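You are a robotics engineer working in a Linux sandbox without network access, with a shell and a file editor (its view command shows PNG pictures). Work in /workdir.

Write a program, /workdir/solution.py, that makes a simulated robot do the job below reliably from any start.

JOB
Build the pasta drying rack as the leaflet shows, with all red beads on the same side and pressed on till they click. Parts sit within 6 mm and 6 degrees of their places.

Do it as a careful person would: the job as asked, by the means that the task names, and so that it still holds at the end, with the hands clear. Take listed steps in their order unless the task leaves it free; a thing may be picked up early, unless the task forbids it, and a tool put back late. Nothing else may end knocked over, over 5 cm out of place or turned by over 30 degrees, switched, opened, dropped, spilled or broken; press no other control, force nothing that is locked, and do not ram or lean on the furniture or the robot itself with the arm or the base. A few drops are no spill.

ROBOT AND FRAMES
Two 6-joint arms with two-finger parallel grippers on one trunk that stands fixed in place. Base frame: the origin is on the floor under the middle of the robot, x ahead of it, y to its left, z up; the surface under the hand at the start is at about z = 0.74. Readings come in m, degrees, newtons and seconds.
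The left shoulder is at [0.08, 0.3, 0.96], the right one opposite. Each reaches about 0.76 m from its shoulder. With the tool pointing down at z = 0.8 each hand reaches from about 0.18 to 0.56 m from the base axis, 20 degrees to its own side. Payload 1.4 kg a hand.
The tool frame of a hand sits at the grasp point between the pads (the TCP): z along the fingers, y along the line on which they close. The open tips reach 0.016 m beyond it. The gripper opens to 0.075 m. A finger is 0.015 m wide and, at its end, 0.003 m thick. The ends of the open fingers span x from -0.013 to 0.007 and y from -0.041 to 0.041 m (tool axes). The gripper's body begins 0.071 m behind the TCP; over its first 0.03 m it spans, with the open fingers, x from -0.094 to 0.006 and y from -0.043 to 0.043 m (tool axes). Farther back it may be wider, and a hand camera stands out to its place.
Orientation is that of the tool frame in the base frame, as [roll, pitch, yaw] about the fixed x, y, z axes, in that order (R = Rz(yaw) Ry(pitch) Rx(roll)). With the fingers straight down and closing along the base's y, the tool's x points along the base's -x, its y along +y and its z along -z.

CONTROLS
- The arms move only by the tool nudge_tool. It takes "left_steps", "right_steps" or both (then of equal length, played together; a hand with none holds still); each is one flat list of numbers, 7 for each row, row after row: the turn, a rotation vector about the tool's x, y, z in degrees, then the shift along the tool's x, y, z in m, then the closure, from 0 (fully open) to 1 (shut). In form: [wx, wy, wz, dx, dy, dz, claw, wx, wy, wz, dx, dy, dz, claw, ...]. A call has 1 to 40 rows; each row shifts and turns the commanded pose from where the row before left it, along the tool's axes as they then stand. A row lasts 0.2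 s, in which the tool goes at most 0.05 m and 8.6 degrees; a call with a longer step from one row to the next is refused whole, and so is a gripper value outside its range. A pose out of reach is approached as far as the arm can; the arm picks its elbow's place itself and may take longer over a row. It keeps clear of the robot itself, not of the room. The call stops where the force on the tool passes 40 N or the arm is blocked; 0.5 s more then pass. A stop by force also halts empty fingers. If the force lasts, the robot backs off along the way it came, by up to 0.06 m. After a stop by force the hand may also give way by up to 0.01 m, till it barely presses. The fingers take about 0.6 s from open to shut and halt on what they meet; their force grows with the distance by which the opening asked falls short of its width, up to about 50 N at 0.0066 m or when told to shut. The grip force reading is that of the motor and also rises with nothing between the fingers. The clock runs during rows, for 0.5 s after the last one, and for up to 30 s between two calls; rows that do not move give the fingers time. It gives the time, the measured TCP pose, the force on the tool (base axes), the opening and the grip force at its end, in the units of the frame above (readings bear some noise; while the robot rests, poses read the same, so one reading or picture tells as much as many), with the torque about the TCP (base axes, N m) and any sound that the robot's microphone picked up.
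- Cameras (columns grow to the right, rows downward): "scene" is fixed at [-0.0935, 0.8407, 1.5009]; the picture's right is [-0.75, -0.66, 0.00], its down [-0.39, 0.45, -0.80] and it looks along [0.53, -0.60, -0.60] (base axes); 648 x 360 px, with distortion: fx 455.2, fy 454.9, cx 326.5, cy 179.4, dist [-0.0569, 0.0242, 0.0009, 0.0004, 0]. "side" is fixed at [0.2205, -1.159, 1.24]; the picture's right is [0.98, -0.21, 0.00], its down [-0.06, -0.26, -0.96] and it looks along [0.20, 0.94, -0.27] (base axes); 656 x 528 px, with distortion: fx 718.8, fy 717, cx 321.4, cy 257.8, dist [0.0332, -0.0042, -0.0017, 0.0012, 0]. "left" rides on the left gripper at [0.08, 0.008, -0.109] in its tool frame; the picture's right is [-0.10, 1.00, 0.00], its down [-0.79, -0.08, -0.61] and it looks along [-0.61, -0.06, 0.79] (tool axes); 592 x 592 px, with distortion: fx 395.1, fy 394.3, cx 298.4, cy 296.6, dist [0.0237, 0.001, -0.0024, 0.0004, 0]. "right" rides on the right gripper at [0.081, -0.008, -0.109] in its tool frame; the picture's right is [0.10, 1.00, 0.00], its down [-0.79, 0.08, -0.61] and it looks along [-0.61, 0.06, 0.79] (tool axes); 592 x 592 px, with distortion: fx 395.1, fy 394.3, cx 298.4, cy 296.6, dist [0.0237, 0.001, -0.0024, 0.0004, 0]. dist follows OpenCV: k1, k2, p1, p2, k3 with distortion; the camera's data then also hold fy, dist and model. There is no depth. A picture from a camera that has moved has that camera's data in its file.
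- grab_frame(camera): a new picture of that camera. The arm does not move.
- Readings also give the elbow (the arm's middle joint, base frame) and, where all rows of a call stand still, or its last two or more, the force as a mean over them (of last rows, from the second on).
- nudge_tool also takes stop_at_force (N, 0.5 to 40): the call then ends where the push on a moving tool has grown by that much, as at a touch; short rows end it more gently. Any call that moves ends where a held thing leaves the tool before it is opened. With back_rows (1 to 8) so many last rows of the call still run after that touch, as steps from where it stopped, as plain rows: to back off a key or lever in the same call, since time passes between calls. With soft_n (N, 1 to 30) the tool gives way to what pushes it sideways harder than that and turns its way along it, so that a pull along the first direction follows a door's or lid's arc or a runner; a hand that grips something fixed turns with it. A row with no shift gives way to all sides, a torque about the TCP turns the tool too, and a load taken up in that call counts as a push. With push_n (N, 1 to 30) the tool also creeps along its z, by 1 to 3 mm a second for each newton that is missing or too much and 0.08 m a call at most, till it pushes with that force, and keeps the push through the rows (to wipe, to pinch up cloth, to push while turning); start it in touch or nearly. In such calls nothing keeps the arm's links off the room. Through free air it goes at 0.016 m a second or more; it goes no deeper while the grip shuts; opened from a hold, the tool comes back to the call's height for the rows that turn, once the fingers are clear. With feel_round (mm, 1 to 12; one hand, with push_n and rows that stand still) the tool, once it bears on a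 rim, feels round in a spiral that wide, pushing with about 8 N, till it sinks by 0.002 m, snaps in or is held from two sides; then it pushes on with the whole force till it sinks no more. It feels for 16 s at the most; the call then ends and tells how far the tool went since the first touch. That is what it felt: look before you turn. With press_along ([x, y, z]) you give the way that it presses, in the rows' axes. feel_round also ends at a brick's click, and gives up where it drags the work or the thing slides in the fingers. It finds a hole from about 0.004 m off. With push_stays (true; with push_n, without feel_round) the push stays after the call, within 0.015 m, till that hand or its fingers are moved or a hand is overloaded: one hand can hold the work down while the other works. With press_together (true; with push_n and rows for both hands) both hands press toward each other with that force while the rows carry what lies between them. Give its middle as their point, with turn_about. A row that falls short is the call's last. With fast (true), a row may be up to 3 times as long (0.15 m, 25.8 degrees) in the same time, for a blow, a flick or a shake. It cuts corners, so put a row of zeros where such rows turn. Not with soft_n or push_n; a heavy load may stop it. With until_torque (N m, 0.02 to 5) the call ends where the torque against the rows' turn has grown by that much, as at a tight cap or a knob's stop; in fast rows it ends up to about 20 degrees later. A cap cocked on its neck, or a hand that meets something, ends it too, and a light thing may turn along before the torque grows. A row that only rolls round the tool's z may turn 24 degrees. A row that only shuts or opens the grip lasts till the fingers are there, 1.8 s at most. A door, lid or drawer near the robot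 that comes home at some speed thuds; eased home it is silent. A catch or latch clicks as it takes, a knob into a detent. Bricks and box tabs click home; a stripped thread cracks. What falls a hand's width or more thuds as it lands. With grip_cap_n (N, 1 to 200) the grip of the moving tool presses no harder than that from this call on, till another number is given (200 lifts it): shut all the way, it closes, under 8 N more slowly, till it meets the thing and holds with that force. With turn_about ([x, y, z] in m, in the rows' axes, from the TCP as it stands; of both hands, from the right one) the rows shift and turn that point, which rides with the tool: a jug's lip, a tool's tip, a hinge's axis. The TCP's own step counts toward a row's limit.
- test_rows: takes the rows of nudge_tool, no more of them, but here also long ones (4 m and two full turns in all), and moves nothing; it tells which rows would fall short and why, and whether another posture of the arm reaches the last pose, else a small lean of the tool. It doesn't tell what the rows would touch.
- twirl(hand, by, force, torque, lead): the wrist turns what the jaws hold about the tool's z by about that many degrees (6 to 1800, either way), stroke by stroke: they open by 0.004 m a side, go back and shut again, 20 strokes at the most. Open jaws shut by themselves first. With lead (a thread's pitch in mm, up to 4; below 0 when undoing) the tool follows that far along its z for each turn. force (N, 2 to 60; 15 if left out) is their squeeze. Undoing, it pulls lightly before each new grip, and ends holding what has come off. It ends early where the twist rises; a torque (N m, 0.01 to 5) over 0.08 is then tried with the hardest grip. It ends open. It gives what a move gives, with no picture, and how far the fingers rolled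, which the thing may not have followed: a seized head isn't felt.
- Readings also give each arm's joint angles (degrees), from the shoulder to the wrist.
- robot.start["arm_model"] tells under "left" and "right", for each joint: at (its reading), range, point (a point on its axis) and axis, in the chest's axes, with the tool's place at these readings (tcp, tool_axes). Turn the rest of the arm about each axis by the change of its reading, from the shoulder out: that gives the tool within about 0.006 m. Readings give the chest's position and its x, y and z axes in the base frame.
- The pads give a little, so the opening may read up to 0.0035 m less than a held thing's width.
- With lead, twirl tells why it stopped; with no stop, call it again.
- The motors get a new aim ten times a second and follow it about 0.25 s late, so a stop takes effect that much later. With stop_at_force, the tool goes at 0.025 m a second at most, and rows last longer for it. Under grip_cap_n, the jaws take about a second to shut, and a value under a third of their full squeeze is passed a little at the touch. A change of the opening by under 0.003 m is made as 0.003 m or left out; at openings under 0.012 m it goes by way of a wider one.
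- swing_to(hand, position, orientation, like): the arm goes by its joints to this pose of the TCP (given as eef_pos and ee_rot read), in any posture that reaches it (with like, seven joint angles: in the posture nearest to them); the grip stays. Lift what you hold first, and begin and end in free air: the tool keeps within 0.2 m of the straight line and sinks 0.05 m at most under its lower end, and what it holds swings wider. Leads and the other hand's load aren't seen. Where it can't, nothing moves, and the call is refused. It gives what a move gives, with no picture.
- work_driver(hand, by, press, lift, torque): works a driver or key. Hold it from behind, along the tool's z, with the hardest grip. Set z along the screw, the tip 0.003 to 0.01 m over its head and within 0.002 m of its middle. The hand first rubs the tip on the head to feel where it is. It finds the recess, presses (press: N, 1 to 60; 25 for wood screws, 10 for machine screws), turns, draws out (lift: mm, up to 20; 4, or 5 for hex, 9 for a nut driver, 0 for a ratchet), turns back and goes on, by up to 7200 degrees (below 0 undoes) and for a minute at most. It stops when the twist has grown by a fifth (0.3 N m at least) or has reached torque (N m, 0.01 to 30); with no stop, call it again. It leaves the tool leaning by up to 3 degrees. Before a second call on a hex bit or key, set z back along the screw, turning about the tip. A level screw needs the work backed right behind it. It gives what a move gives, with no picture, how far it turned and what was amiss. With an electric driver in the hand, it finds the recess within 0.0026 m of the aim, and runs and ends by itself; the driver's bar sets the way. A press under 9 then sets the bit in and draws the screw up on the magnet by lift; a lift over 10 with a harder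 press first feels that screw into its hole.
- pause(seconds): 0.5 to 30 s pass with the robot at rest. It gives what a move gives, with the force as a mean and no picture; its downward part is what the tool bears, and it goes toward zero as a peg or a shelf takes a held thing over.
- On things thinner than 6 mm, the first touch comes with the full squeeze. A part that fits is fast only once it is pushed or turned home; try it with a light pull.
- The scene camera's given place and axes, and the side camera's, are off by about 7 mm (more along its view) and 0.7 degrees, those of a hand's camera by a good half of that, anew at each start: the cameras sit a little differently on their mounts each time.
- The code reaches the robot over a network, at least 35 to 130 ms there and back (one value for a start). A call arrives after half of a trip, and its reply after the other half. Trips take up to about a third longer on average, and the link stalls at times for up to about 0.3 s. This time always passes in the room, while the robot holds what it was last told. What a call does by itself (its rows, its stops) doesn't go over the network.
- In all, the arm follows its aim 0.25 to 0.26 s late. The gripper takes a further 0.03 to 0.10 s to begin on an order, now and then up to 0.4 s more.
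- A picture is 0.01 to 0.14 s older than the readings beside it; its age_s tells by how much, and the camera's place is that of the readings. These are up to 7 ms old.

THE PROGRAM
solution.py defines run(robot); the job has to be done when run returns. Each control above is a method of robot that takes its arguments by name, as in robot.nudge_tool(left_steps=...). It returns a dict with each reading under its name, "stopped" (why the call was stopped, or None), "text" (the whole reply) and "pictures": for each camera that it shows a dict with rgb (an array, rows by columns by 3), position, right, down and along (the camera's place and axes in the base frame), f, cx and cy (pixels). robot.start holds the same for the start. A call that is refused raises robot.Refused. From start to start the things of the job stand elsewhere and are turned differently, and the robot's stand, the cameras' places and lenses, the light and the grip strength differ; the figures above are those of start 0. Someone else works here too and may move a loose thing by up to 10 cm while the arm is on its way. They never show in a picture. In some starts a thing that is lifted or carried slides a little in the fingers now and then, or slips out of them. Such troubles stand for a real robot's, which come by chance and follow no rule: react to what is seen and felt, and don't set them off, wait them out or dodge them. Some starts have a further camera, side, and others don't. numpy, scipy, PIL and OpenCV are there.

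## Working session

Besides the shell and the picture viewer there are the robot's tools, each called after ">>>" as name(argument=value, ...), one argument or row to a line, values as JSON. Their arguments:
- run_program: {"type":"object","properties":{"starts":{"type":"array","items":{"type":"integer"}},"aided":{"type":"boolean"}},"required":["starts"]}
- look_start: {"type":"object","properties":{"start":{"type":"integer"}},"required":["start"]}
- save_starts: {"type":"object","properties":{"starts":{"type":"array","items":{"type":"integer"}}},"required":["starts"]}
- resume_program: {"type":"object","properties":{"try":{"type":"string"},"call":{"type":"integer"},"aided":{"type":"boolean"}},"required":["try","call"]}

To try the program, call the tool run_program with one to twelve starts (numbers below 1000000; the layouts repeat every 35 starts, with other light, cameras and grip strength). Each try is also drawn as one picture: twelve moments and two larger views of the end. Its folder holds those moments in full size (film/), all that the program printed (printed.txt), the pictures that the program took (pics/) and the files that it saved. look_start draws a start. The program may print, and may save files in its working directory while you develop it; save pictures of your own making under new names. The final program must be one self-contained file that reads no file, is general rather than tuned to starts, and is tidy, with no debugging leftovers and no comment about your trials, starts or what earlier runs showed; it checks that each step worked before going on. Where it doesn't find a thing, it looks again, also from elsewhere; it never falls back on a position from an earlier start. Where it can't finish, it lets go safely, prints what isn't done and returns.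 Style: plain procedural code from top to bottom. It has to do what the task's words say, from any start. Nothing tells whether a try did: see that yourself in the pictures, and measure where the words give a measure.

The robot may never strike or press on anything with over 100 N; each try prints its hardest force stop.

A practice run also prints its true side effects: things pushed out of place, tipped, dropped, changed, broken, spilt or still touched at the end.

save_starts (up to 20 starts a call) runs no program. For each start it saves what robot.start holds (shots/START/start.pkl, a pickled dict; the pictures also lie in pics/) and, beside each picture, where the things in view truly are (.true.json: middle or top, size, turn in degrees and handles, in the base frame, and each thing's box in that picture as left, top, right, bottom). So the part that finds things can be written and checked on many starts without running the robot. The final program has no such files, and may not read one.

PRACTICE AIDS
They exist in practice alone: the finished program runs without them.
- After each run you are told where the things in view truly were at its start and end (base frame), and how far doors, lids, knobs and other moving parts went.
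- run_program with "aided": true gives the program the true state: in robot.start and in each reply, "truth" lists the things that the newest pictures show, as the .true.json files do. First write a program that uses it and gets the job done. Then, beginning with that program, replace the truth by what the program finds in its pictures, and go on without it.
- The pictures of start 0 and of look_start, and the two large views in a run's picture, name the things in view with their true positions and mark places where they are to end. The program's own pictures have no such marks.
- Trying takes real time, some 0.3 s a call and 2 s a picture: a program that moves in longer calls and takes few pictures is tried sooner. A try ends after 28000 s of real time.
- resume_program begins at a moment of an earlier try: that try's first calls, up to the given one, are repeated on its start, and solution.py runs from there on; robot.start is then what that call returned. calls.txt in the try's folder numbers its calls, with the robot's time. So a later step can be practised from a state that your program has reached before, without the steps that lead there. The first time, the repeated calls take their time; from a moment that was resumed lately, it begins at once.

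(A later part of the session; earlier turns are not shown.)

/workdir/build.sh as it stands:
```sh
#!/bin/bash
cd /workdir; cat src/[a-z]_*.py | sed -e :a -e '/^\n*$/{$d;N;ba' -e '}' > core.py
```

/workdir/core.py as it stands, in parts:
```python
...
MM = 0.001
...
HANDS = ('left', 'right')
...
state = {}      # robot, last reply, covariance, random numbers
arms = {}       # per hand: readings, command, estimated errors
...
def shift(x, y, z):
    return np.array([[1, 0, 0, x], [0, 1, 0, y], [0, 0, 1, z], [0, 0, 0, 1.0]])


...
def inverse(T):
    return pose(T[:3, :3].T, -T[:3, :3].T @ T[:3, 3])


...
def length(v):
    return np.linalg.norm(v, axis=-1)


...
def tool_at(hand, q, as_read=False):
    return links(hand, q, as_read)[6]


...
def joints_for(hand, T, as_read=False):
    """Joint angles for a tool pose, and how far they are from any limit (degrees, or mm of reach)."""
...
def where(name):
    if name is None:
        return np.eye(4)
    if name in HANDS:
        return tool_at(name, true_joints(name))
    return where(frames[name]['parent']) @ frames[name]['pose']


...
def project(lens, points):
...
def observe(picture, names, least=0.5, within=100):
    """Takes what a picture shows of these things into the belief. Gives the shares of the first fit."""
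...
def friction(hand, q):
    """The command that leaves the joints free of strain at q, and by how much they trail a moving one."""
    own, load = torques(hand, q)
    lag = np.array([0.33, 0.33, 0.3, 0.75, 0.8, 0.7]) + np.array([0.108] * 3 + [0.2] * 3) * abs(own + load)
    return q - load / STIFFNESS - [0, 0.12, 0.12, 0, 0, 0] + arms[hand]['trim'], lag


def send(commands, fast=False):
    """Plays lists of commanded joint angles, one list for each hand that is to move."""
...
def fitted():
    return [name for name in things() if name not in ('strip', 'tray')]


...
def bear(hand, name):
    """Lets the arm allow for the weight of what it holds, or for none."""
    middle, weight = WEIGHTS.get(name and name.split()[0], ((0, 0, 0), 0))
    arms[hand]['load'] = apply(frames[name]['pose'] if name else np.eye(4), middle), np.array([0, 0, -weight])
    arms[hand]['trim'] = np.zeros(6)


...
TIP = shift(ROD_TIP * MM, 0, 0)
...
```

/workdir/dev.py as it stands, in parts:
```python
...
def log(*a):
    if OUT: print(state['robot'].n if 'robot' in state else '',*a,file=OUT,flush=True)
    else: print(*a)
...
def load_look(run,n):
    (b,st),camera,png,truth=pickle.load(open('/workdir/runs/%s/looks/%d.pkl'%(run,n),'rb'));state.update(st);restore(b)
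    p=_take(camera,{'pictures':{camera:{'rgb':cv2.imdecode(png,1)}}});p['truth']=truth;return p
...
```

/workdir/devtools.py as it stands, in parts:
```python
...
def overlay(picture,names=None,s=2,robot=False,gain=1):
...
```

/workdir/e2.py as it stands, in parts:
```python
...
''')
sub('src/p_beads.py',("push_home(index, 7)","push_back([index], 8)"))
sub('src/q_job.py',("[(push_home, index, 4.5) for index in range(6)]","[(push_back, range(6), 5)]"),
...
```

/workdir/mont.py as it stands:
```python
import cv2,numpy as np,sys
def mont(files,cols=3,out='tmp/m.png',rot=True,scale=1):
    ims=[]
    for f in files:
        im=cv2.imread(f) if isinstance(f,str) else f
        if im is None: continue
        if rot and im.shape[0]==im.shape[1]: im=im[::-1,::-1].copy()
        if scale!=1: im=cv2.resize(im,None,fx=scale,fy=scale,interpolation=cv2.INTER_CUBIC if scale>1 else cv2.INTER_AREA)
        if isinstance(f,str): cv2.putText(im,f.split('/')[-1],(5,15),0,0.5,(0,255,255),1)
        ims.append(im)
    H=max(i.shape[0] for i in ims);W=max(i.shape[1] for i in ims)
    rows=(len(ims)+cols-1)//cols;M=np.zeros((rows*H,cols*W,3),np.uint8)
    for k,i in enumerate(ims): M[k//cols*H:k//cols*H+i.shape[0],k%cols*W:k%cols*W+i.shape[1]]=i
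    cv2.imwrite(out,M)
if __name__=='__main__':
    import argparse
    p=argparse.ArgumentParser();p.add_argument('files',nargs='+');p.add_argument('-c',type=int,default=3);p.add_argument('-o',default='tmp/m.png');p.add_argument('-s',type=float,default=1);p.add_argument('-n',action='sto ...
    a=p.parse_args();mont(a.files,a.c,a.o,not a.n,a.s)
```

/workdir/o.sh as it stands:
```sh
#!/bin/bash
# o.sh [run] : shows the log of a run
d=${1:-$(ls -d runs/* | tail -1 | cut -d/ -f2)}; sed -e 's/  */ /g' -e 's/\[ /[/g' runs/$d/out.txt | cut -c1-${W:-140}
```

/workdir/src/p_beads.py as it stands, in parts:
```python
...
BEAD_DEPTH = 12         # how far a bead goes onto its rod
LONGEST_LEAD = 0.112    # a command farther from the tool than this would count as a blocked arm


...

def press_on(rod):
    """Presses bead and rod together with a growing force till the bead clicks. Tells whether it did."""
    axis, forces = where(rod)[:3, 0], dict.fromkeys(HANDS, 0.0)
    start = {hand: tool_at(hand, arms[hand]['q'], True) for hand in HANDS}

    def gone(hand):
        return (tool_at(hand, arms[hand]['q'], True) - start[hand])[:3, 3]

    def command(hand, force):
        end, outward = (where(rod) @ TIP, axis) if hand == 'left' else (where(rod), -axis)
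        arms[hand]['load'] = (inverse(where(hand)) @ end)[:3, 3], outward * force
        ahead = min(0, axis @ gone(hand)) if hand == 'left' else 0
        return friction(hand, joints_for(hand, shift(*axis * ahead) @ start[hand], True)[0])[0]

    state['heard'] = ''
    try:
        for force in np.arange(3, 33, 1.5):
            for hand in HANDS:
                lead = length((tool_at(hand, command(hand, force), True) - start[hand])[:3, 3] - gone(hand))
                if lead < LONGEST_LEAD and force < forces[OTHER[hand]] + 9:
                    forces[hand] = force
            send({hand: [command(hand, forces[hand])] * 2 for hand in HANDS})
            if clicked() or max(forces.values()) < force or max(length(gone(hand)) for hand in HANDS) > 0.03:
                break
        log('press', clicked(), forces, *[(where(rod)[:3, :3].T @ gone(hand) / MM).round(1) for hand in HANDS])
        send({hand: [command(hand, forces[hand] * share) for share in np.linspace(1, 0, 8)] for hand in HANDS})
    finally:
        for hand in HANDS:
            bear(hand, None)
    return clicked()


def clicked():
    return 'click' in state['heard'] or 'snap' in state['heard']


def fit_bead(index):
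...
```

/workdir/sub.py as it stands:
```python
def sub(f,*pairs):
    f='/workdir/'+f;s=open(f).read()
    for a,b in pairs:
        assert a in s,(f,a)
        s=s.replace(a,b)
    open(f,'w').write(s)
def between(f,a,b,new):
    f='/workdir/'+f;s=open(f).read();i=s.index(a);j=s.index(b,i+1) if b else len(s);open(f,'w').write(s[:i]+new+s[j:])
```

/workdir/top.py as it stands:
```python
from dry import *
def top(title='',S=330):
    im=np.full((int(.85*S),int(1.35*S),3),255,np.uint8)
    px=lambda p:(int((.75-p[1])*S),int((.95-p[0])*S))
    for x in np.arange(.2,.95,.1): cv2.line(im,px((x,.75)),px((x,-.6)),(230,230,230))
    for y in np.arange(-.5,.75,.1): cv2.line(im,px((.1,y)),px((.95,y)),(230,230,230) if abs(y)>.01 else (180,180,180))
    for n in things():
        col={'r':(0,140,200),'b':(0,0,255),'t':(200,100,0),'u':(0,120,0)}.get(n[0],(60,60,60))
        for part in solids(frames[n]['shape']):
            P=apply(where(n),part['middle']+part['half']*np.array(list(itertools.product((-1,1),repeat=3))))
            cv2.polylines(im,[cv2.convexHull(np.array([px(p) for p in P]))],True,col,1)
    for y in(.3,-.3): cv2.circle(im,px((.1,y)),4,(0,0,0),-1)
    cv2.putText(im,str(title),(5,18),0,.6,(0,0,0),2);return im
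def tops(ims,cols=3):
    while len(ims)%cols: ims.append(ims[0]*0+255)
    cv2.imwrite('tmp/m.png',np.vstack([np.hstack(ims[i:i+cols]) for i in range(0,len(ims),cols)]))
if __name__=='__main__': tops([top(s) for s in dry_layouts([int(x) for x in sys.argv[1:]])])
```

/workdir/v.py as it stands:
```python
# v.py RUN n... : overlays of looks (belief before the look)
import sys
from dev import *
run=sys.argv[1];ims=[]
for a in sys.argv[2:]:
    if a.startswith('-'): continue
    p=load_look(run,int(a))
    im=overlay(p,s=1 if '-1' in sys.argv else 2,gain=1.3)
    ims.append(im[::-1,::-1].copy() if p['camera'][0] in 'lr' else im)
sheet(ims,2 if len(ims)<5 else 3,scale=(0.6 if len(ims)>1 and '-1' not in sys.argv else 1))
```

>>> resume_program(
  try="034_start49",
  call=729,
  aided=true,
)

```text
start 49: the program ran to its end; ended at 1573 s after 16 calls; force stops 0; side effects: tallarin rod is still touched; tallarin rod is still touched; tallarin bead is still touched; picture: runs/038_start49/film.png
truly, at the start (base frame, m): pasta rack foot middle [0.588, -0.001, 0.766], turned -85.0 degrees; flour tray middle [0.51, 0.439, 0.749], turned 106.0 degrees; rack upright middle [0.617, 0.28, 0.867], turned -110.0 degrees; rack upright middle [0.595, 0.22, 0.867], turned -110.0 degrees; drying rod middle [0.502, -0.196, 0.763], turned -102.0 degrees; drying rod middle [0.494, -0.235, 0.763], turned -102.0 degrees; drying rod middle [0.485, -0.274, 0.763], turned -102.0 degrees; drying rod middle [0.477, -0.313, 0.763], turned -102.0 degrees; drying rod middle [0.469, -0.353, 0.763], turned -102.0 degrees; drying rod middle [0.461, -0.392, 0.763], turned -102.0 degrees; end bead middle [0.425, 0.244, 0.757], turned 171.0 degrees; end bead middle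 [0.417, 0.19, 0.757], turned 171.0 degrees; end bead middle [0.41, 0.137, 0.757], turned 171.0 degrees; end bead middle [0.402, 0.083, 0.757], turned 171.0 degrees; end bead middle [0.395, 0.03, 0.757], turned 171.0 degrees; end bead middle [0.388, -0.024, 0.757], turned -8.0 degrees
truly, at the end (base frame, m): pasta rack foot middle [0.588, 0.006, 0.766], turned -97.0 degrees; flour tray middle [0.587, 0.008, 0.767], turned 83.0 degrees; rack upright middle [0.574, -0.097, 0.873], turned -98.0 degrees; rack upright middle [0.602, 0.11, 0.873], turned -97.0 degrees; drying rod middle [0.686, -0.01, 0.973], turned -8.0 degrees; drying rod middle [0.646, -0.011, 0.973], turned -8.0 degrees; drying rod middle [0.608, 0.0, 0.972], turned -8.0 degrees; drying rod middle [0.568, 0.002, 0.972], turned -8.0 degrees; drying rod middle [0.528, 0.009, 0.972], turned -8.0 degrees; drying rod middle [0.489, 0.017, 0.972], turned -9.0 degrees; end bead middle [0.425, 0.244, 0.757], turned 171.0 degrees; end bead middle [0.417, 0.19, 0.757], turned 171.0 degrees; end bead middle [0.705, 0.117, 0.973], turned 172.0 degrees; end bead middle [0.402, 0.083, 0.757], turned 171.0 degrees; end bead middle [0.395, 0.03, 0.757], turned 171.0 degrees; end bead middle [0.388, -0.024, 0.757], turned -8.0 degrees
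```

```bash
cd /workdir && W=230 ./o.sh | grep -v -E "stops so far: [0-9]+$" | head -30
```

```text
729 replay dq [-0.02 -0. 0.01 -0.01 0.02 -0. ] [0.02 -0.01 -0.02 0. -0. 0.01]
730 pre l [-4.9 1. 1. ] F[3. 8.5 0.4] r [6.8 3.4 0.2] F[-1.2 -9.4 -0.7] 1547.0
731 top 16 l [-2.6 0.7 0.4] F[3.4 5. 0.3] r [4.6 2.2 0. ] F[-1.9 -4.7 0.2] 1550.8
732 top 19 l [-2.7 0.8 0.6] F[0.2 5.1 0.3] r [4.5 2.1 0.2] F[-2.2 -5.4 -0.2] 1554.6
733 top 22 l [-2.8 0.8 0.6] F[1.2 4.2 0.1] r [4.2 2. -0.1] F[0. -3.7 0.2] 1558.4
734 >> heard: snap | stops so far: 1 | stopped in row 8 (left hand): the arm was blocked; the commanded pose is now the measured one
736 stop 25 l [-1.3 0.3 0.3] F[-1.8 0.3 -0.4] r [2.5 0.7 -0.4] F[-0.4 -0.9 -0.8] 1562.2
737 >> stops so far: 2 | stopped in row 8 (left hand): the arm was blocked; the commanded pose is now the measured one
739 stop 28 l [-1.3 0.1 -0.3] F[-2.3 -0.2 -1.1] r [2.2 0.6 -0.4] F[0.6 -1.2 -0.2] 1565.8
740 >> stops so far: 3 | stopped in row 7 (left hand): the arm was blocked; the commanded pose is now the measured one
742 stop 31 l [-3.1 0.9 0. ] F[-1.6 0. -1.3] r [2.2 0.6 -0.4] F[-1.2 -0.7 -0.2] 1569.3
743 >> stops so far: 4 | stopped in row 7 (left hand): the arm was blocked; the commanded pose is now the measured one
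745 stop 34 l [-6. 1.8 1.2] F[0.8 0.5 0.5] r [5.1 1.9 -0. ] F[-0.9 -0.3 0.5] 1572.7
745 CK end t=1573 cpu=1
```

```bash
cd /workdir && python - <<'E'
from sub import *
between('src/p_beads.py',"def press_on","def clicked",'''def press_on(rod):
    """Presses bead and rod together in short pushes of growing force, till the bead clicks. The soft joints
    give the force: each arm is commanded as far beyond its place as that force would bend it."""
    axis, start = where(rod)[:3, 0], {hand: tool_at(hand, arms[hand]['q'], True) for hand in HANDS}
    outward = {'left': axis, 'right': -axis}
    ends = {hand: (inverse(where(hand)) @ where(rod) @ end)[:3, 3] for hand, end in zip(HANDS, (TIP, np.eye(4)))}

    def closer():
        return sum(outward[hand] @ (start[hand] - tool_at(hand, arms[hand]['q'], True))[:3, 3] for hand in HANDS)

    def command(hand, force):
        arms[hand]['load'] = ends[hand], outward[hand] * force
        return friction(hand, joints_for(hand, shift(*-outward[hand] * closer() / 2) @ start[hand], True)[0])[0]

    def press(forces):
        try:
            send({hand: [command(hand, force) for force in forces] for hand in HANDS}, fast=True)
        finally:
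            for hand in HANDS:
                bear(hand, None)

    state['heard'] = ''
    press(np.linspace(0, 7, 8))
    for force in range(12, 34, 3):
        try:
            press([8, 10, force, force, 10, 7, 7])
        except Failed:
            break
        if clicked() or closer() > 0.04:
            break
    log('press', clicked(), force, round(closer() / MM), *[(where(rod)[:3, :3].T @ (tool_at(hand, arms[hand]['q'], True) - start[hand])[:3, 3] / MM).round(1) for hand in HANDS])
    press(np.linspace(4, 0, 5))
    return clicked()


''')
sub('src/p_beads.py',("LONGEST_LEAD = 0.112    # a command farther from the tool than this would count as a blocked arm\n",""))
E
./build.sh; cat > tmp/j1.py <<'E'
import sys,glob,os,pickle;sys.path.insert(0,'/workdir')
from dev import *
for run in sorted(glob.glob('runs/03[234]_*')):
    ns=sorted(int(f[:-4]) for f in os.listdir(run+'/looks'))
    last={};first=None;out=[]
    for n in ns:
        (b,st),camera,png,truth=pickle.load(open('%s/looks/%d.pkl'%(run,n),'rb'))
        if not truth: continue
        if first is None: first=1;ex=truth[0]
        heldn=[k for k,f in b[2].items() if f['parent'] in HANDS and f['shape']]
        for t in truth:
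            nm=t['name'] if 'name' in t else t.get('thing')
            if nm in('pasta rack foot','flour tray'):
                p=np.array(t['middle']);key='foot' if 'foot' in nm else 'tray'
                if nm in last and length(p-last[nm][0])>0.012 and key not in heldn and not last[nm][2]: out.append('%s %d-%d %.0fmm'%(key,last[nm][1],n,length(p-last[nm][0])*1000))
                last[nm]=p,n,key in heldn
    steps=[l.split()[0] for l in open(run+'/out.txt') if ' STEP ' in l][:7]
    print(run[5:],steps,out)
print(ex)
E
python tmp/j1.py 2>&1 | cut -c1-250
```

```text
Traceback (most recent call last):
  File "/workdir/tmp/j1.py", line 14, in <module>
    p=np.array(t['middle']);key='foot' if 'foot' in nm else 'tray'
               ~^^^^^^^^^^
KeyError: 'middle'
```

```bash
cd /workdir && python - <<'E'
from dev import *
(b,st),camera,png,truth=pickle.load(open('runs/034_start3/looks/%s'%sorted(os.listdir('runs/034_start3/looks'))[3],'rb'))
for t in truth[:4]: print(t)
E
cat devtools.py dry.py t4.py | cut -c1-260
```

```text
{'name': 'pasta rack foot', 'centre': [0.572, 0.042, 0.766], 'size': [0.27, 0.15, 0.052], 'yaw': -95.0, 'tilt': 0, 'foot_top_z': [0.74, 0.792]}
{'name': 'flour tray', 'centre': [0.511, 0.496, 0.749], 'size': [0.156, 0.11, 0.018], 'yaw': 32.0, 'tilt': 0, 'foot_top_z': [0.74, 0.758]}
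{'name': 'rack upright', 'centre': [0.562, -0.063, 0.873], 'size': [0.016, 0.236, 0.23], 'yaw': -95.0, 'tilt': 0, 'foot_top_z': [0.758, 0.988]}
{'name': 'rack upright', 'centre': [0.582, 0.146, 0.91], 'size': [0.016, 0.236, 0.23], 'yaw': -95.0, 'tilt': 1, 'foot_top_z': [0.794, 1.026]}
import core,cv2,numpy as np,pickle
from core import *
np.set_printoptions(precision=2,suppress=True,linewidth=200)
def overlay(picture,names=None,s=2,robot=False,gain=1):
    im=cv2.resize(picture['rgb'][:,:,::-1],None,fx=s,fy=s,interpolation=cv2.INTER_CUBIC)
    if gain!=1: im=(255*(im/255.)**(1/gain)).astype(np.uint8)
    names=things() if names is None else names
    C=inverse(where(picture['camera']));rb,balls=robot_screens()
    poses={n:C@where(n) for n in names}
    E=visible_edges(picture,poses,rb+screens_of(n for n in things() if n not in names),balls) if names else {}
    def dots(uv,col):
        for u in uv: cv2.circle(im,(int((u[0]+.5)*s*16-8),int((u[1]+.5)*s*16-8)),9,col,-1,cv2.LINE_AA,4)
    for n in E: dots(project(picture['lens'],apply(poses[n],E[n][0])),(0,255,0))
    if robot:
        for T,part in rb:
            X=apply(C@T,edge_points([part],C@T,picture['lens'])[0]);dots(project(picture['lens'],X[X[:,2]>.01]),(255,255,0))
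    return im
def sheet(ims,cols,out='tmp/m.png',scale=1):
    from mont import mont
    mont(ims,cols,out,True,scale)
def put_truth(truth,sig=1):
    n={}
    for t in truth:
        k=t['name'];i=n[k]=n.get(k,-1)+1;x,y,z=t['centre'];d=spread([2*sig,2*sig,.5],[.2,.2,sig])
        if 'foot' in k: put('foot',None,on_table(x,y,t['yaw']),d,FOOT)
        if 'tray' in k: put('tray',None,on_table(x,y,t['yaw']),d,TRAY)
        if 'upright' in k: put('upright %d'%i,None,on_table(x,y,t['yaw'],.012),spread([2*sig,2*sig,.5],2),UPRIGHT)
        if 'rod' in k: put('rod %d'%i,None,on_table(x,y,t['yaw']+90,.023)@shift(-.12,0,0),d,ROD)
        if 'bead' in k: put('bead %d'%i,None,on_table(x,y,(t['yaw']+90)%180-180,.017),d,BEAD)
def load_start(s):
    import json,glob
    class R: start=pickle.load(open(f'/workdir/shots/{s}/start.pkl','rb'))
    begin(R);return R.start,json.load(open(glob.glob(f'/workdir/shots/{s}/pics/*scene.true.json')[0]))['things']

SURVEYS={7:'016',10:'016',0:'017',1:'017',4:'017',13:'017',15:'017',19:'017',27:'017',30:'017',44:'017',53:'017'}
def load_survey(s):
    S,P,E=pickle.load(open(f'/workdir/runs/{SURVEYS[s]}_start{s}/log.pkl','rb'))
    class R: start=S
    begin(R)
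    for p in P: p['tones']=np.sqrt(p['rgb'].astype(np.float32)+10)*10
    return S,P,E

def load_close():
    L=pickle.load(open('/workdir/runs/005_start1/log.pkl','rb'))
    S=dict(L[0]['r']);S['pictures']={}
    S['pictures']={'right':L[0]['pic']}
    S2=dict(L[16]['r']);S2['pictures']={'left':L[16]['pic']}
    class R: start=S
    begin(R)
    pic=L[16]['pic'];u,_,v=np.linalg.svd(np.column_stack([pic['right'],pic['down'],pic['along']]))
    state['lenses']['left']=state['lenses']['right']
    put('left camera','left',inverse(read_pose(S2,'left'))@pose(u@v,pic['position']),spread(3,.4))
    P=[]
    for x in L[:27]:
        P.append({'camera':x['cam']+' camera','lens':state['lenses'][x['cam']],'rgb':x['pic']['rgb'],'tones':np.sqrt(x['pic']['rgb'].astype(np.float32)+10)*10,
          'posture':{h:(read_joints(x['r'],h),np.zeros(6),x['r'][h+'_width']) for h in HANDS}})
    return L[27]['truth'],P
def crop(picture,name,s=4,pad=12,gain=1,names=None,box=None,dots=True):
    T=inverse(where(picture['camera']))@where(name)
    X=edge_points(frames[name]['shape'],T,picture['lens'])[0]
    if box is not None: X=np.array(box)*MM
    uv=project(picture['lens'],apply(T,X));a=np.maximum(uv.min(0)-pad,0).astype(int);b=np.minimum(uv.max(0)+pad,picture['lens']['size']).astype(int)
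    im=overlay(picture,names if dots else [],s,gain=gain)[a[1]*s:b[1]*s,a[0]*s:b[0]*s]
    return im[::-1,::-1].copy() if picture['camera'][0] in 'lr' else im

def versus(truth):
    out={}
    for t in truth:
        k=[w for w in('foot','tray','upright','rod','bead') if w in t['name']][0]
        off={'foot':(0,0,.026),'tray':(0,0,.009),'upright':(0,0,.115),'rod':(.12,0,0),'bead':(0,0,0)}[k]
        c=[apply(where(n),off)-t['centre'] for n in things() if n.startswith(k)]
        if c: out.setdefault(k,[]).append(min(c,key=length)*1000)
    return ' '.join('%s(%s)'%(k[:4],','.join('%.0f'%x for x in max(v,key=length))) for k,v in out.items())

def put_layout(E,sd=1):
    T={k:[t for t in E if k in t['name']] for k in('foot','upright','rod','bead','tray')}
    mid=lambda k:np.mean([t['centre'] for t in T[k]],0)[:2]
    put_found('foot',on_table(*mid('foot'),T['foot'][0]['yaw']));put_found('holder',on_table(*mid('upright'),T['upright'][0]['yaw']))
    if T['tray']: put_found('tray',on_table(*mid('tray'),T['tray'][0]['yaw']))
    put_found('cradle',on_table(*mid('rod'),T['rod'][0]['yaw']+90)@shift(.007,0,0))
    b=np.array([t['centre'] for t in T['bead']]);d=b[b[:,1].argmin()]-b[b[:,1].argmax()];put_found('strip',on_table(*mid('bead'),math.atan2(d[1],d[0])/DEG))
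    for k in('foot','holder','cradle','strip','tray'):
        if k in frames: pl=frames[k]['place'];state['cov'][pl,pl]=np.diag(spread([sd,sd,.3],[.03,.03,.4*sd])**2)
def layouts():
    import os,json,glob
    seen=set()
    for s in sorted(int(x) for x in os.listdir('/workdir/shots')):
        if not os.path.exists(f'/workdir/shots/{s}/start.pkl') or s%35 in seen: continue
        th={(t['name'],tuple(t['centre'])):t for f in glob.glob(f'/workdir/shots/{s}/pics/*.true.json') for t in json.load(open(f))['things']}
        if len(th)<15: print('few',s,len(th));continue
        seen.add(s%35);load_start(s);put_layout(list(th.values()));yield s
"""Runs the steps without a robot, to test the planning."""
from dev import *
def at(hand,q): arms[hand]['q']=q-joint_errors(hand,q-joint_errors(hand,q))
core.glide=lambda hand,path:at(hand,path[-1])
def settle_(hand,goal,tol,point=np.eye(4),tries=0): at(hand,joints_for(hand,goal@inverse(point))[0]);return True
core.settle=settle_
def fingers(hand,w): arms[hand]['width']=w;arms[hand]['closure']=1-w/.075
core.set_fingers=fingers
core.pinch=lambda hand,name,w:fingers(hand,w)
core.look=lambda camera,names:list(things())
core.checkpoint=lambda *a:None
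LOG=[]
core.log=lambda *a:LOG.append(a)
_travel=core.travel
def travel_(hand,*a):
    if not held(hand): arms[hand]['width']=(1-arms[hand]['closure'])*.075
    _travel(hand,*a)
core.travel=travel_
core.press_on=lambda rod:True
_miss=core.miss_of
def miss_(name,T,point=np.eye(4)):
    m=_miss(name,T,point)
    if frames[name].get('bars')==2 and frames[name]['parent'] in UPRIGHTS: frames[name]['pose']=inverse(where(frames[name]['parent']))@rod_place(frames[name]['hole']);return m*0
    return m
core.miss_of=miss_
core.doubt=lambda *a:np.zeros(6)
_lg=core.let_go
def lg(hand,name,parent,*a):
    _lg(hand,name,parent,*a)
    if 'upright' in name: frames[name]['pose'][2,3]=.018
core.let_go=lg
VIEWS=[False]
_tv=core.take_view
def tv(hand,*a,**k):
    if VIEWS[0]: return _tv(hand,*a,**k)
    if len(a)>1: at(hand,PARK[hand])
core.take_view=tv
def dry_layouts(which=None):
    for s in layouts():
        if which and s not in which: continue
        F=where('foot')[:3,3];a=-40 if s==30 else 0
        put('stand',None,on_table(F[0],F[1],a)@shift(.2 if abs(heading(where('foot'))%180-90)<30 else .22,0,0),spread(1,1));put('leaflet','stand',LEAN,spread(1,1),LEAFLET)
        for h in HANDS: arms[h]['q']=PARK[h].copy();arms[h]['width']=0;arms[h]['closure']=1
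        state['cov']*=.05;state['reply']={'left_ft_force':0,'right_ft_force':0}
        yield s
def dry_job(s,only=None):
    out=[];t=time.time()
    steps=[('F',core.set_up_foot,()),('U',core.fit_upright,(-1,)),('U',core.fit_upright,(1,)),('T',core.place_tray,())]+[('R',core.fit_rod,(i,)) for i in range(6)]+[('B',core.fit_bead,(i,)) for i in range(6)]
    for tag,f,a in steps:
        if only and tag not in only: continue
        LOG.clear()
        try: f(*a);err=''
        except Failed as e:
            err='!'+[x.name for x in traceback.extract_tb(e.__traceback__)][-2][:9]+':'+str(e)[:9]
            if tag in 'FU': out.append(tag+err);break
            for h in HANDS:
                if held(h): frames[held(h)]['lost']=True;frames[[n for n in frames if frames[n]['parent']==h and frames[n]['shape']][0]]['parent']=None
                at(h,PARK[h]);arms[h]['way out']=None
            if tag=='R':
                n=rod_in(a[0]) or max((n for n in RODS if 'hole' not in frames[n]),key=lambda n:where(n)[1,3]);frames[n]['bars']=2;put(n,bars()[1],inverse(where(bars()[1]))@rod_place(a[0]),spread(1,1));frames[n]['hole']=a[0]
            if tag=='B':
                n=max((n for n in BEADS if frames[n]['parent'] not in RODS),key=lambda n:where(n)[1,3]);r=rod_in(a[0]);put(n,r,inverse(where(r))@bead_place(r),spread(1,1))
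        c=[x[1] for x in LOG if x[0]=='choose']
        if tag=='F': out.append('(%.2f %.2f %d)'%(*where('foot')[:2,3],heading(where('foot'))%180))
        out.append(tag+('/'.join('%.1f'%x for x in c) +str([x[1] for x in LOG if x[0]=='tilt']) if tag=='T' else '%.0f'%max(c) if c else '-')+'h'*any(x[0]=='spin' and x[2]==100 for x in LOG)+err)
    print(s,' '.join(out),'%.0fs'%(time.time()-t),flush=True)
if __name__=='__main__':
    which=[int(x) for x in sys.argv[2:]]
    for s in dry_layouts(which): dry_job(s,sys.argv[1])
from top import *
def why(options,width,ignore=()):
    res=[];around={h:obstacles(h,ignore,False) for h in HANDS};F=hand_balls(width)
    for cost,hand,poses,plan in list(options):
        f=[joints_for(hand,T) for T in poses];r=min(x[1] for x in f)
        if r>2:
            g=[gaps(arm_balls(hand,q,F),around[hand]) for q,_ in f];j=int(np.argmin([x.min() for x in g]))
            res.append((g[j].min(),j,int(g[j].argmin())-len(g[j]),r,f[j][0].round(0),poses[j][:3,3],poses[j][:3,2]))
    res.sort(key=lambda e:-e[0]);print(' options',len(res))
    for e in res[:N]: print('  gap %.3f at %d ball %d room %.0f'%e[:4],*e[4:])
    if STOP: raise SystemExit
STOP=True
_ch=core.choose
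def ch(options,width,ignore=(),most=np.inf):
    options=list(options)
    try: return _ch(options,width,ignore,most)
    except NoWay: (most==np.inf and why(options,width,ignore));raise
core.choose=ch
N=3
if __name__=='__main__':
    for s in dry_layouts([int(x) for x in sys.argv[2:]]):
        try: dry_job(s,sys.argv[1])
        except SystemExit: print(s,'stopped');pickle.dump(belief(),open('tmp/stop%d.pkl'%s,'wb'))
```

```bash
cd /workdir && sed -i "s/t\['middle'\]/t['centre']/; s/^print(ex)//" tmp/j1.py && python tmp/j1.py 2>&1 | tr -d "'" | cut -c1-250
```

```text
032_start26 [0, 15, 45, 86, 124, 176, 296] [foot 24-30 34mm]
032_start7 [0, 15] [foot 14-19 85mm]
033_start0 [0, 15, 29, 70, 110, 141, 208] [foot 23-29 31mm]
033_start10 [0, 15, 29, 74, 111, 156, 209] [foot 24-29 29mm, tray 119-125 238mm, foot 320-325 204mm, tray 320-325 203mm, foot 326-332 23mm, tray 326-332 23mm, foot 333-335 22mm, tray 333-335 21mm]
033_start26 [0, 15, 28, 83, 132, 198, 255] [foot 23-28 19mm]
033_start3 [0, 15, 29, 88, 125, 159, 228] []
033_start44 [0, 16, 31, 75, 127, 160, 377] [foot 25-31 16mm, foot 204-209 20mm, tray 204-209 20mm, tray 717-720 12mm]
033_start7 [0, 15, 31] [foot 24-31 33mm]
034_start0 [0, 15, 29, 77, 116, 185, 267] [foot 23-29 30mm, tray 116-119 74mm]
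034_start10 [0, 15, 28, 73, 113, 159, 217] [foot 23-28 42mm, tray 121-127 237mm]
034_start3 [0, 15, 29, 83, 131, 166, 230] []
034_start43 [0, 15, 29, 73, 110, 150, 271] [tray 110-112 73mm, tray 112-113 26mm]
034_start44 [0, 16, 30, 75, 126, 159, 234] [foot 24-30 18mm]
034_start48 [0, 15, 30, 80, 129, 173] [foot 23-30 32mm, tray 139-144 221mm]
034_start49 [0, 15, 28, 82, 128, 166, 244] []
034_start54 [0, 15, 30, 81, 122, 187, 275] [foot 23-30 22mm]
034_start57 [0, 15, 28, 72, 119, 154, 231] [foot 23-28 26mm]
034_start63 [0, 15, 54, 101, 148] [foot 23-28 12mm]
034_start66 [0, 15, 28, 92, 132, 176, 252] [tray 140-147 298mm]
034_start7 [0, 15, 30, 77, 124, 159] [foot 24-30 34mm]
```

```bash
cd /workdir && ./o.sh 034_start7 | awk '$1>=159 && $1<=305' | grep -v CK | cut -c1-130 | head -120
```

```text
159 look r foot:0.80/335 d0.3/0.0
159 look r tray:0.00/0 d1.6/0.1
159 tray [0.7 2.4 -0.3 0. 0. 0.1]
159 STEP 5 fit_rod 0
159 choose 0.44 1963
161 look r cradle:0.74/628 d0.5/0.0 rod5:0.80/78 d0.2/0.0
163 look r cradle:0.62/554 d0.2/0.0 rod5:0.68/76 d0.0/0.0
167 look r cradle:0.60/368 d0.4/0.0 rod5:0.74/76 d0.1/0.0
169 width 0.0214
171 look r rod5:0.70/58 d0.6/0.4
171 choose 0.18 15
171 spin -50 228
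176 look rl rod5:0.40/57,0.69/70 d0.1/1.4 foot:0.65/308,0.87/599 d0.7/0.1 upright1:0.59/112,0.90/496 d0.0/0.1
181 look rl rod5:0.79/48,0.54/67 d0.4/3.5 foot:0.63/349,0.88/597 d0.4/0.0 upright1:0.63/126,0.92/493 d0.0/0.0
181 doubt [0.4 0.8]
183 look l rod5:0.75/23 d0.4/0.1 foot:0.70/302 d0.3/0.0 upright1:0.70/302 d0.0/0.0
183 doubt [0.4 0.6]
183 surprise 15.9
186 look rl rod5:0.66/48,0.00/0 d0.1/0.1 foot:0.70/351,0.75/303 d0.1/0.0 upright1:0.66/124,0.75/303 d0.0/0.0
186 doubt [0.4 0.6]
186 surprise 0.4
188 pushed [6.1 -1.5 -1.1 0.4 0.1 -0.1]
190 look rl rod5:0.63/44,0.00/0 d0.2/0.4 foot:0.60/360,0.79/306 d0.3/0.1 upright1:0.39/128,0.79/306 d0.0/0.7
190 seen [3.9 -1.3 1. 0.2 0.1 -0.4] aim [0.5 -1.7 2. -0.1 -0.2 -0. ]
193 look rl rod5:0.72/48,0.00/0 d0.2/0.1 foot:0.72/350,0.71/302 d0.3/0.1 upright1:0.77/123,0.71/302 d0.1/0.1
193 doubt [0.5 0.9]
195 look l rod5:0.65/52 d0.7/0.3 foot:0.87/218 d0.1/0.0 upright1:0.87/204 d0.1/0.5
195 doubt [2.2 4.8]
197 look l rod5:0.83/36 d0.6/0.4 foot:0.73/286 d0.1/0.0 upright1:0.75/254 d0.0/0.1
197 surprise 1.9
200 look rl rod5:0.70/48,0.50/11 d1.3/0.5 foot:0.56/360,0.77/288 d0.2/0.0 upright1:0.33/124,0.77/255 d0.0/0.0
200 doubt [0.5 0.8]
202 look l rod5:0.78/44 d0.0/0.1 foot:0.88/347 d0.1/0.0 upright1:0.87/243 d0.0/0.0
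202 doubt [0.5 0.9]
203 look l rod5:0.73/43 d0.0/0.0 foot:0.89/343 d0.1/0.0 upright1:0.88/239 d0.0/0.0
203 surprise 1.1
206 look rl rod5:0.68/48,0.77/55 d0.1/0.0 foot:0.71/358,0.89/340 d0.3/0.0 upright1:0.62/120,0.88/235 d0.0/0.0
206 doubt [0.4 0.6]
206 surprise 0.4
208 pushed [7.6 -0.3 -0.8 0.2 0.1 -0.1]
210 look rl rod5:0.62/45,0.74/52 d0.1/0.1 foot:0.68/350,0.88/341 d0.4/0.1 upright1:0.48/107,0.86/237 d0.1/0.8
210 seen [4.7 0.1 0.1 0.1 0.1 -0.2] aim [0.8 -0.4 0.5 -0.1 -0.1 -0. ]
213 look rl rod5:0.72/45,0.76/46 d0.2/0.3 foot:0.71/356,0.86/344 d0.3/0.0 upright1:0.50/111,0.84/239 d0.2/1.0
213 seen [4.7 -0.1 -0.2 -0.6 0.7 -0.4]
216 look rl rod5:0.68/45,0.82/50 d0.1/0.1 foot:0.72/364,0.90/336 d0.3/0.0 upright1:0.56/126,0.89/229 d0.0/1.5
216 doubt [0.4 0.8]
217 look l rod5:0.78/49 d0.0/0.1 foot:0.88/334 d0.1/0.0 upright1:0.85/229 d0.0/0.0
217 doubt [0.4 0.8]
219 look l rod5:0.28/13 d0.1/0.0 foot:0.70/298 d0.7/0.0 upright1:0.66/266 d0.0/0.2
219 TROUBLE the rod 5 is not seen where it should be
220 choose 0.06 15
220 spin -50 228
223 look rl rod5:0.76/49,0.00/0 d0.1/0.2 foot:0.70/332,0.73/305 d0.7/0.1 upright1:0.56/116,0.69/271 d0.1/0.8
228 look rl rod5:0.72/49,0.32/14 d0.1/0.0 foot:0.68/360,0.73/314 d0.4/0.0 upright1:0.42/126,0.69/278 d0.0/0.1
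228 doubt [0.5 0.9]
229 look l rod5:0.38/16 d2.2/2.3 foot:0.74/321 d0.1/0.0 upright1:0.70/285 d0.0/0.0
229 doubt [4.2 2.1]
230 look l rod5:0.30/15 d0.1/0.0 foot:0.68/324 d0.2/0.0 upright1:0.64/287 d0.0/0.0
230 TROUBLE the rod 5 is not seen where it should be
231 choose 0.08 15
231 spin -50 228
235 look rl rod5:0.56/45,0.76/36 d1.1/1.6 foot:0.66/311,0.79/356 d0.4/0.0 upright1:0.61/104,0.79/356 d0.1/0.1
240 look rl rod5:0.62/42,0.88/38 d0.3/0.4 foot:0.68/340,0.78/352 d0.2/0.0 upright1:0.52/104,0.78/352 d0.0/0.1
240 doubt [0.9 0.6]
241 look l rod5:0.86/37 d0.0/0.3 foot:0.75/352 d0.2/0.0 upright1:0.75/352 d0.0/0.0
241 doubt [0.9 0.6]
242 look l rod5:0.88/37 d0.0/0.3 foot:0.74/354 d0.2/0.0 upright1:0.74/354 d0.0/0.0
242 surprise 0.8
245 look rl rod5:0.64/42,0.71/37 d0.1/0.4 foot:0.66/356,0.80/353 d0.1/0.0 upright1:0.57/122,0.80/353 d0.0/0.0
245 doubt [0.8 0.5]
246 look l rod5:0.71/37 d0.0/0.3 foot:0.80/352 d0.1/0.0 upright1:0.80/352 d0.0/0.0
246 doubt [0.8 0.6]
247 look l rod5:0.76/37 d0.0/0.3 foot:0.77/353 d0.1/0.0 upright1:0.77/353 d0.0/0.0
247 surprise 0.4
249 pushed [4.9 -0.7 -2.5 -0.2 0.4 -0.1]
251 look rl rod5:0.77/42,0.88/44 d0.2/0.3 foot:0.72/348,0.70/365 d1.6/0.2 upright1:0.65/111,0.70/365 d0.1/1.4
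251 seen [0.3 -1.9 -3.5 -0.7 0.9 -0.3] aim [0.4 -0.6 0.7 -0.1 -0. -0. ]
254 look rl rod5:0.69/43,0.86/38 d0.1/0.2 foot:0.71/330,0.67/357 d0.5/0.0 upright1:0.62/107,0.67/357 d0.0/0.2
254 doubt [0.8 0.6]
255 look l rod5:0.88/37 d0.0/0.3 foot:0.72/357 d0.2/0.0 upright1:0.72/357 d0.0/0.1
255 doubt [0.8 0.6]
256 look l rod5:0.83/37 d0.0/0.2 foot:0.66/358 d0.2/0.0 upright1:0.66/358 d0.0/0.0
256 surprise 0.1
258 pushed [2.5 -0.7 -3.8 0.3 0.7 -0.3]
260 look rl rod5:0.65/44,0.82/44 d0.2/0.3 foot:0.70/336,0.78/364 d0.6/0.0 upright1:0.57/113,0.78/364 d0.0/0.6
260 seen [0. -1.7 -4.4 -0. 1.2 -0.7] aim [0.5 -0.6 -0.4 -0. -0. -0.1]
263 look rl rod5:0.77/42,0.77/39 d0.0/0.1 foot:0.72/318,0.75/358 d0.3/0.0 upright1:0.62/111,0.75/358 d0.0/0.7
263 doubt [0.5 0.5]
263 surprise 1.5
266 look rl rod5:0.71/43,0.81/38 d0.0/0.1 foot:0.67/318,0.69/352 d0.3/0.0 upright1:0.54/109,0.69/352 d0.0/0.1
266 doubt [0.5 0.4]
266 surprise 0.3
268 pushed [3.3 3.4 -2.8 0.5 0.7 0.1]
270 look rl rod5:0.65/44,0.79/43 d0.1/0.1 foot:0.70/341,0.77/361 d0.7/0.1 upright1:0.56/113,0.77/361 d0.0/0.8
270 seen [-0.1 3.4 -2.6 0.3 1.1 -0.1] aim [0.6 -1.8 1.9 -0.3 -0.1 0. ]
273 look rl rod5:0.77/43,0.85/36 d0.0/0.2 foot:0.73/340,0.59/355 d0.7/0.1 upright1:0.54/103,0.59/355 d0.1/0.1
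273 doubt [0.6 0.5]
274 look l rod5:0.76/37 d0.0/0.2 foot:0.77/354 d1.2/0.4 upright1:0.77/354 d0.0/0.0
274 doubt [0.7 0.5]
275 look l rod5:0.81/37 d0.0/0.1 foot:0.79/354 d0.1/0.1 upright1:0.79/354 d0.0/0.0
275 surprise 0.5
277 pushed [1.9 3.4 -7.1 0.6 0.6 -0.2]
279 look rl rod5:0.75/43,0.84/46 d0.0/0.1 foot:0.70/325,0.79/362 d1.3/0.3 upright1:0.56/114,0.79/362 d0.1/0.4
279 seen [-0. 2.9 -7.1 0.4 0.6 -0.1] aim [0.9 -0.4 1. -0.2 -0.1 -0. ]
282 look rl rod5:0.73/43,0.68/39 d0.0/0.1 foot:0.71/325,0.78/355 d0.2/0.0 upright1:0.61/114,0.78/355 d0.0/0.6
282 doubt [0.6 0.5]
283 look l rod5:0.68/39 d0.0/0.1 foot:0.74/354 d0.1/0.0 upright1:0.74/354 d0.0/0.1
283 doubt [0.6 0.5]
284 look l rod5:0.76/40 d0.0/0.1 foot:0.77/356 d0.1/0.0 upright1:0.77/356 d0.0/0.0
284 surprise 0.6
286 pushed [2.1 -0.3 -4.2 0.1 0.6 -0.3]
288 look rl rod5:0.69/43,0.81/43 d0.1/0.3 foot:0.71/337,0.78/360 d0.5/0.0 upright1:0.58/113,0.78/360 d0.0/0.6
288 seen [-0. 0. -2.2 -0.3 0.7 -0.4] aim [1. -1.8 2.6 -0.3 -0.2 -0.1]
291 look rl rod5:0.71/43,0.84/38 d0.1/0.1 foot:0.74/332,0.79/352 d0.2/0.0 upright1:0.62/105,0.79/352 d0.0/0.5
291 doubt [0.7 0.5]
292 look l rod5:0.83/37 d0.0/0.1 foot:0.80/353 d0.1/0.0 upright1:0.80/353 d0.0/0.1
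292 doubt [0.7 0.5]
293 look l rod5:0.84/38 d0.0/0.1 foot:0.75/353 d0.1/0.0 upright1:0.75/353 d0.0/0.0
293 surprise 1.5
296 look rl rod5:0.70/45,0.78/40 d0.0/0.1 foot:0.70/321,0.77/353 d0.0/0.0 upright1:0.58/113,0.77/353 d0.0/0.0
```

```bash
cd /workdir && python v.py 034_start7 212 213 219 241
```

```text
(no output)
```

View /workdir/tmp/m.png

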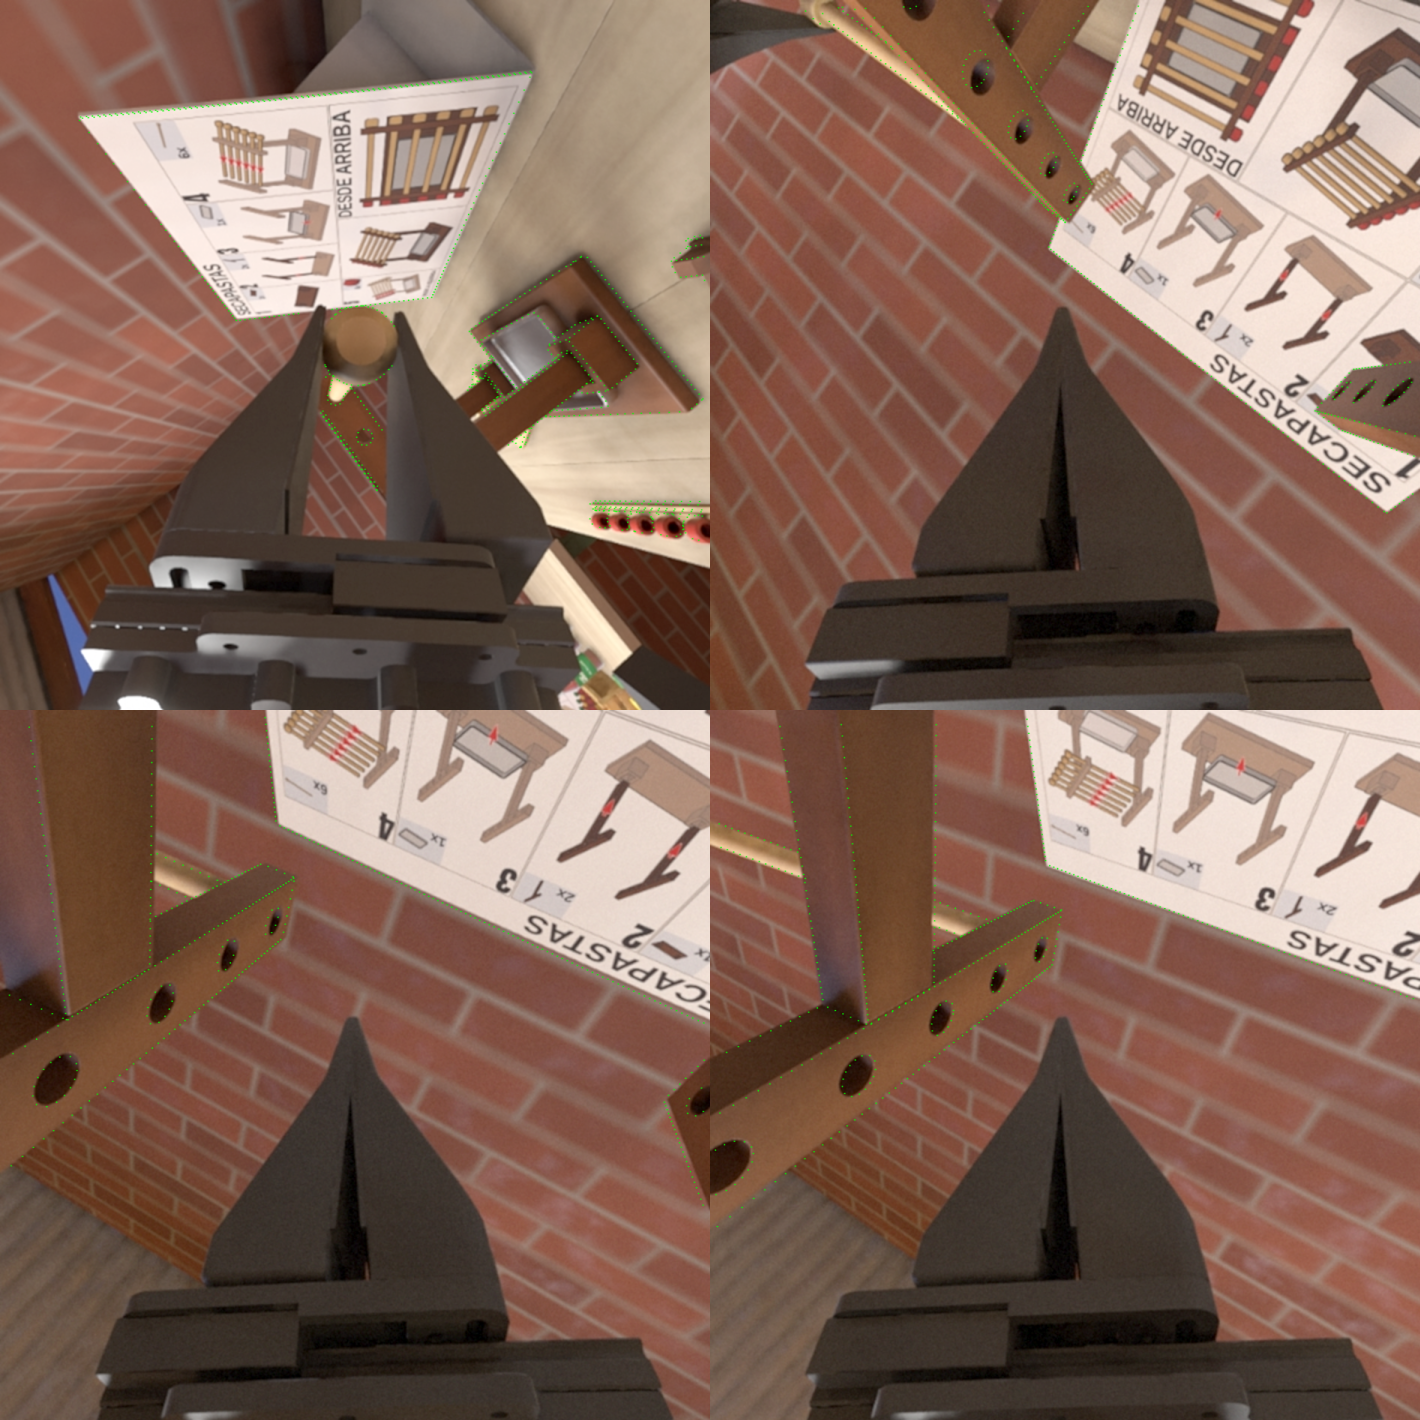

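```bash
cd /workdir && cat > z.py <<'E'
# z.py RUN name n... : zoom round the tip of a rod (or a thing's origin); belief after the look with '-a'
import sys
from dev import *
run,name=sys.argv[1],sys.argv[2].replace('_',' ');ims=[]
R=next((int(a[2:]) for a in sys.argv if a.startswith('-r')),45);S=max(1,round(200/R))
for a in sys.argv[3:]:
    if a.startswith('-'): continue
    p=load_look(run,int(a))
    if '-a' in sys.argv: observe(p,fitted())
    T=inverse(where(p['camera']))@where(name)@(TIP if 'rod' in name and '-h' not in sys.argv else np.eye(4))
    u,v=project(p['lens'],T[:3,3]).astype(int).clip(R,np.array(p['lens']['size'])-R)
    im=overlay(p,s=S,gain=1.3)[(v-R)*S:(v+R)*S,(u-R)*S:(u+R)*S]
    im=im[::-1,::-1].copy() if p['camera'][0] in 'lr' else im.copy();cv2.putText(im,a+p['camera'][0],(3,18),0,.6,(255,255,255),2);ims.append(im)
from mont import mont
while len(ims)>3 and len(ims)%3: ims.append(ims[0]*0)
cv2.imwrite('tmp/m.png',np.vstack([np.hstack(ims[i:i+3]) for i in range(0,len(ims),3)]))
E
python z.py 034_start7 rod_5 205 209 212 244 250 278 -r30
```

```text
(no output)
```

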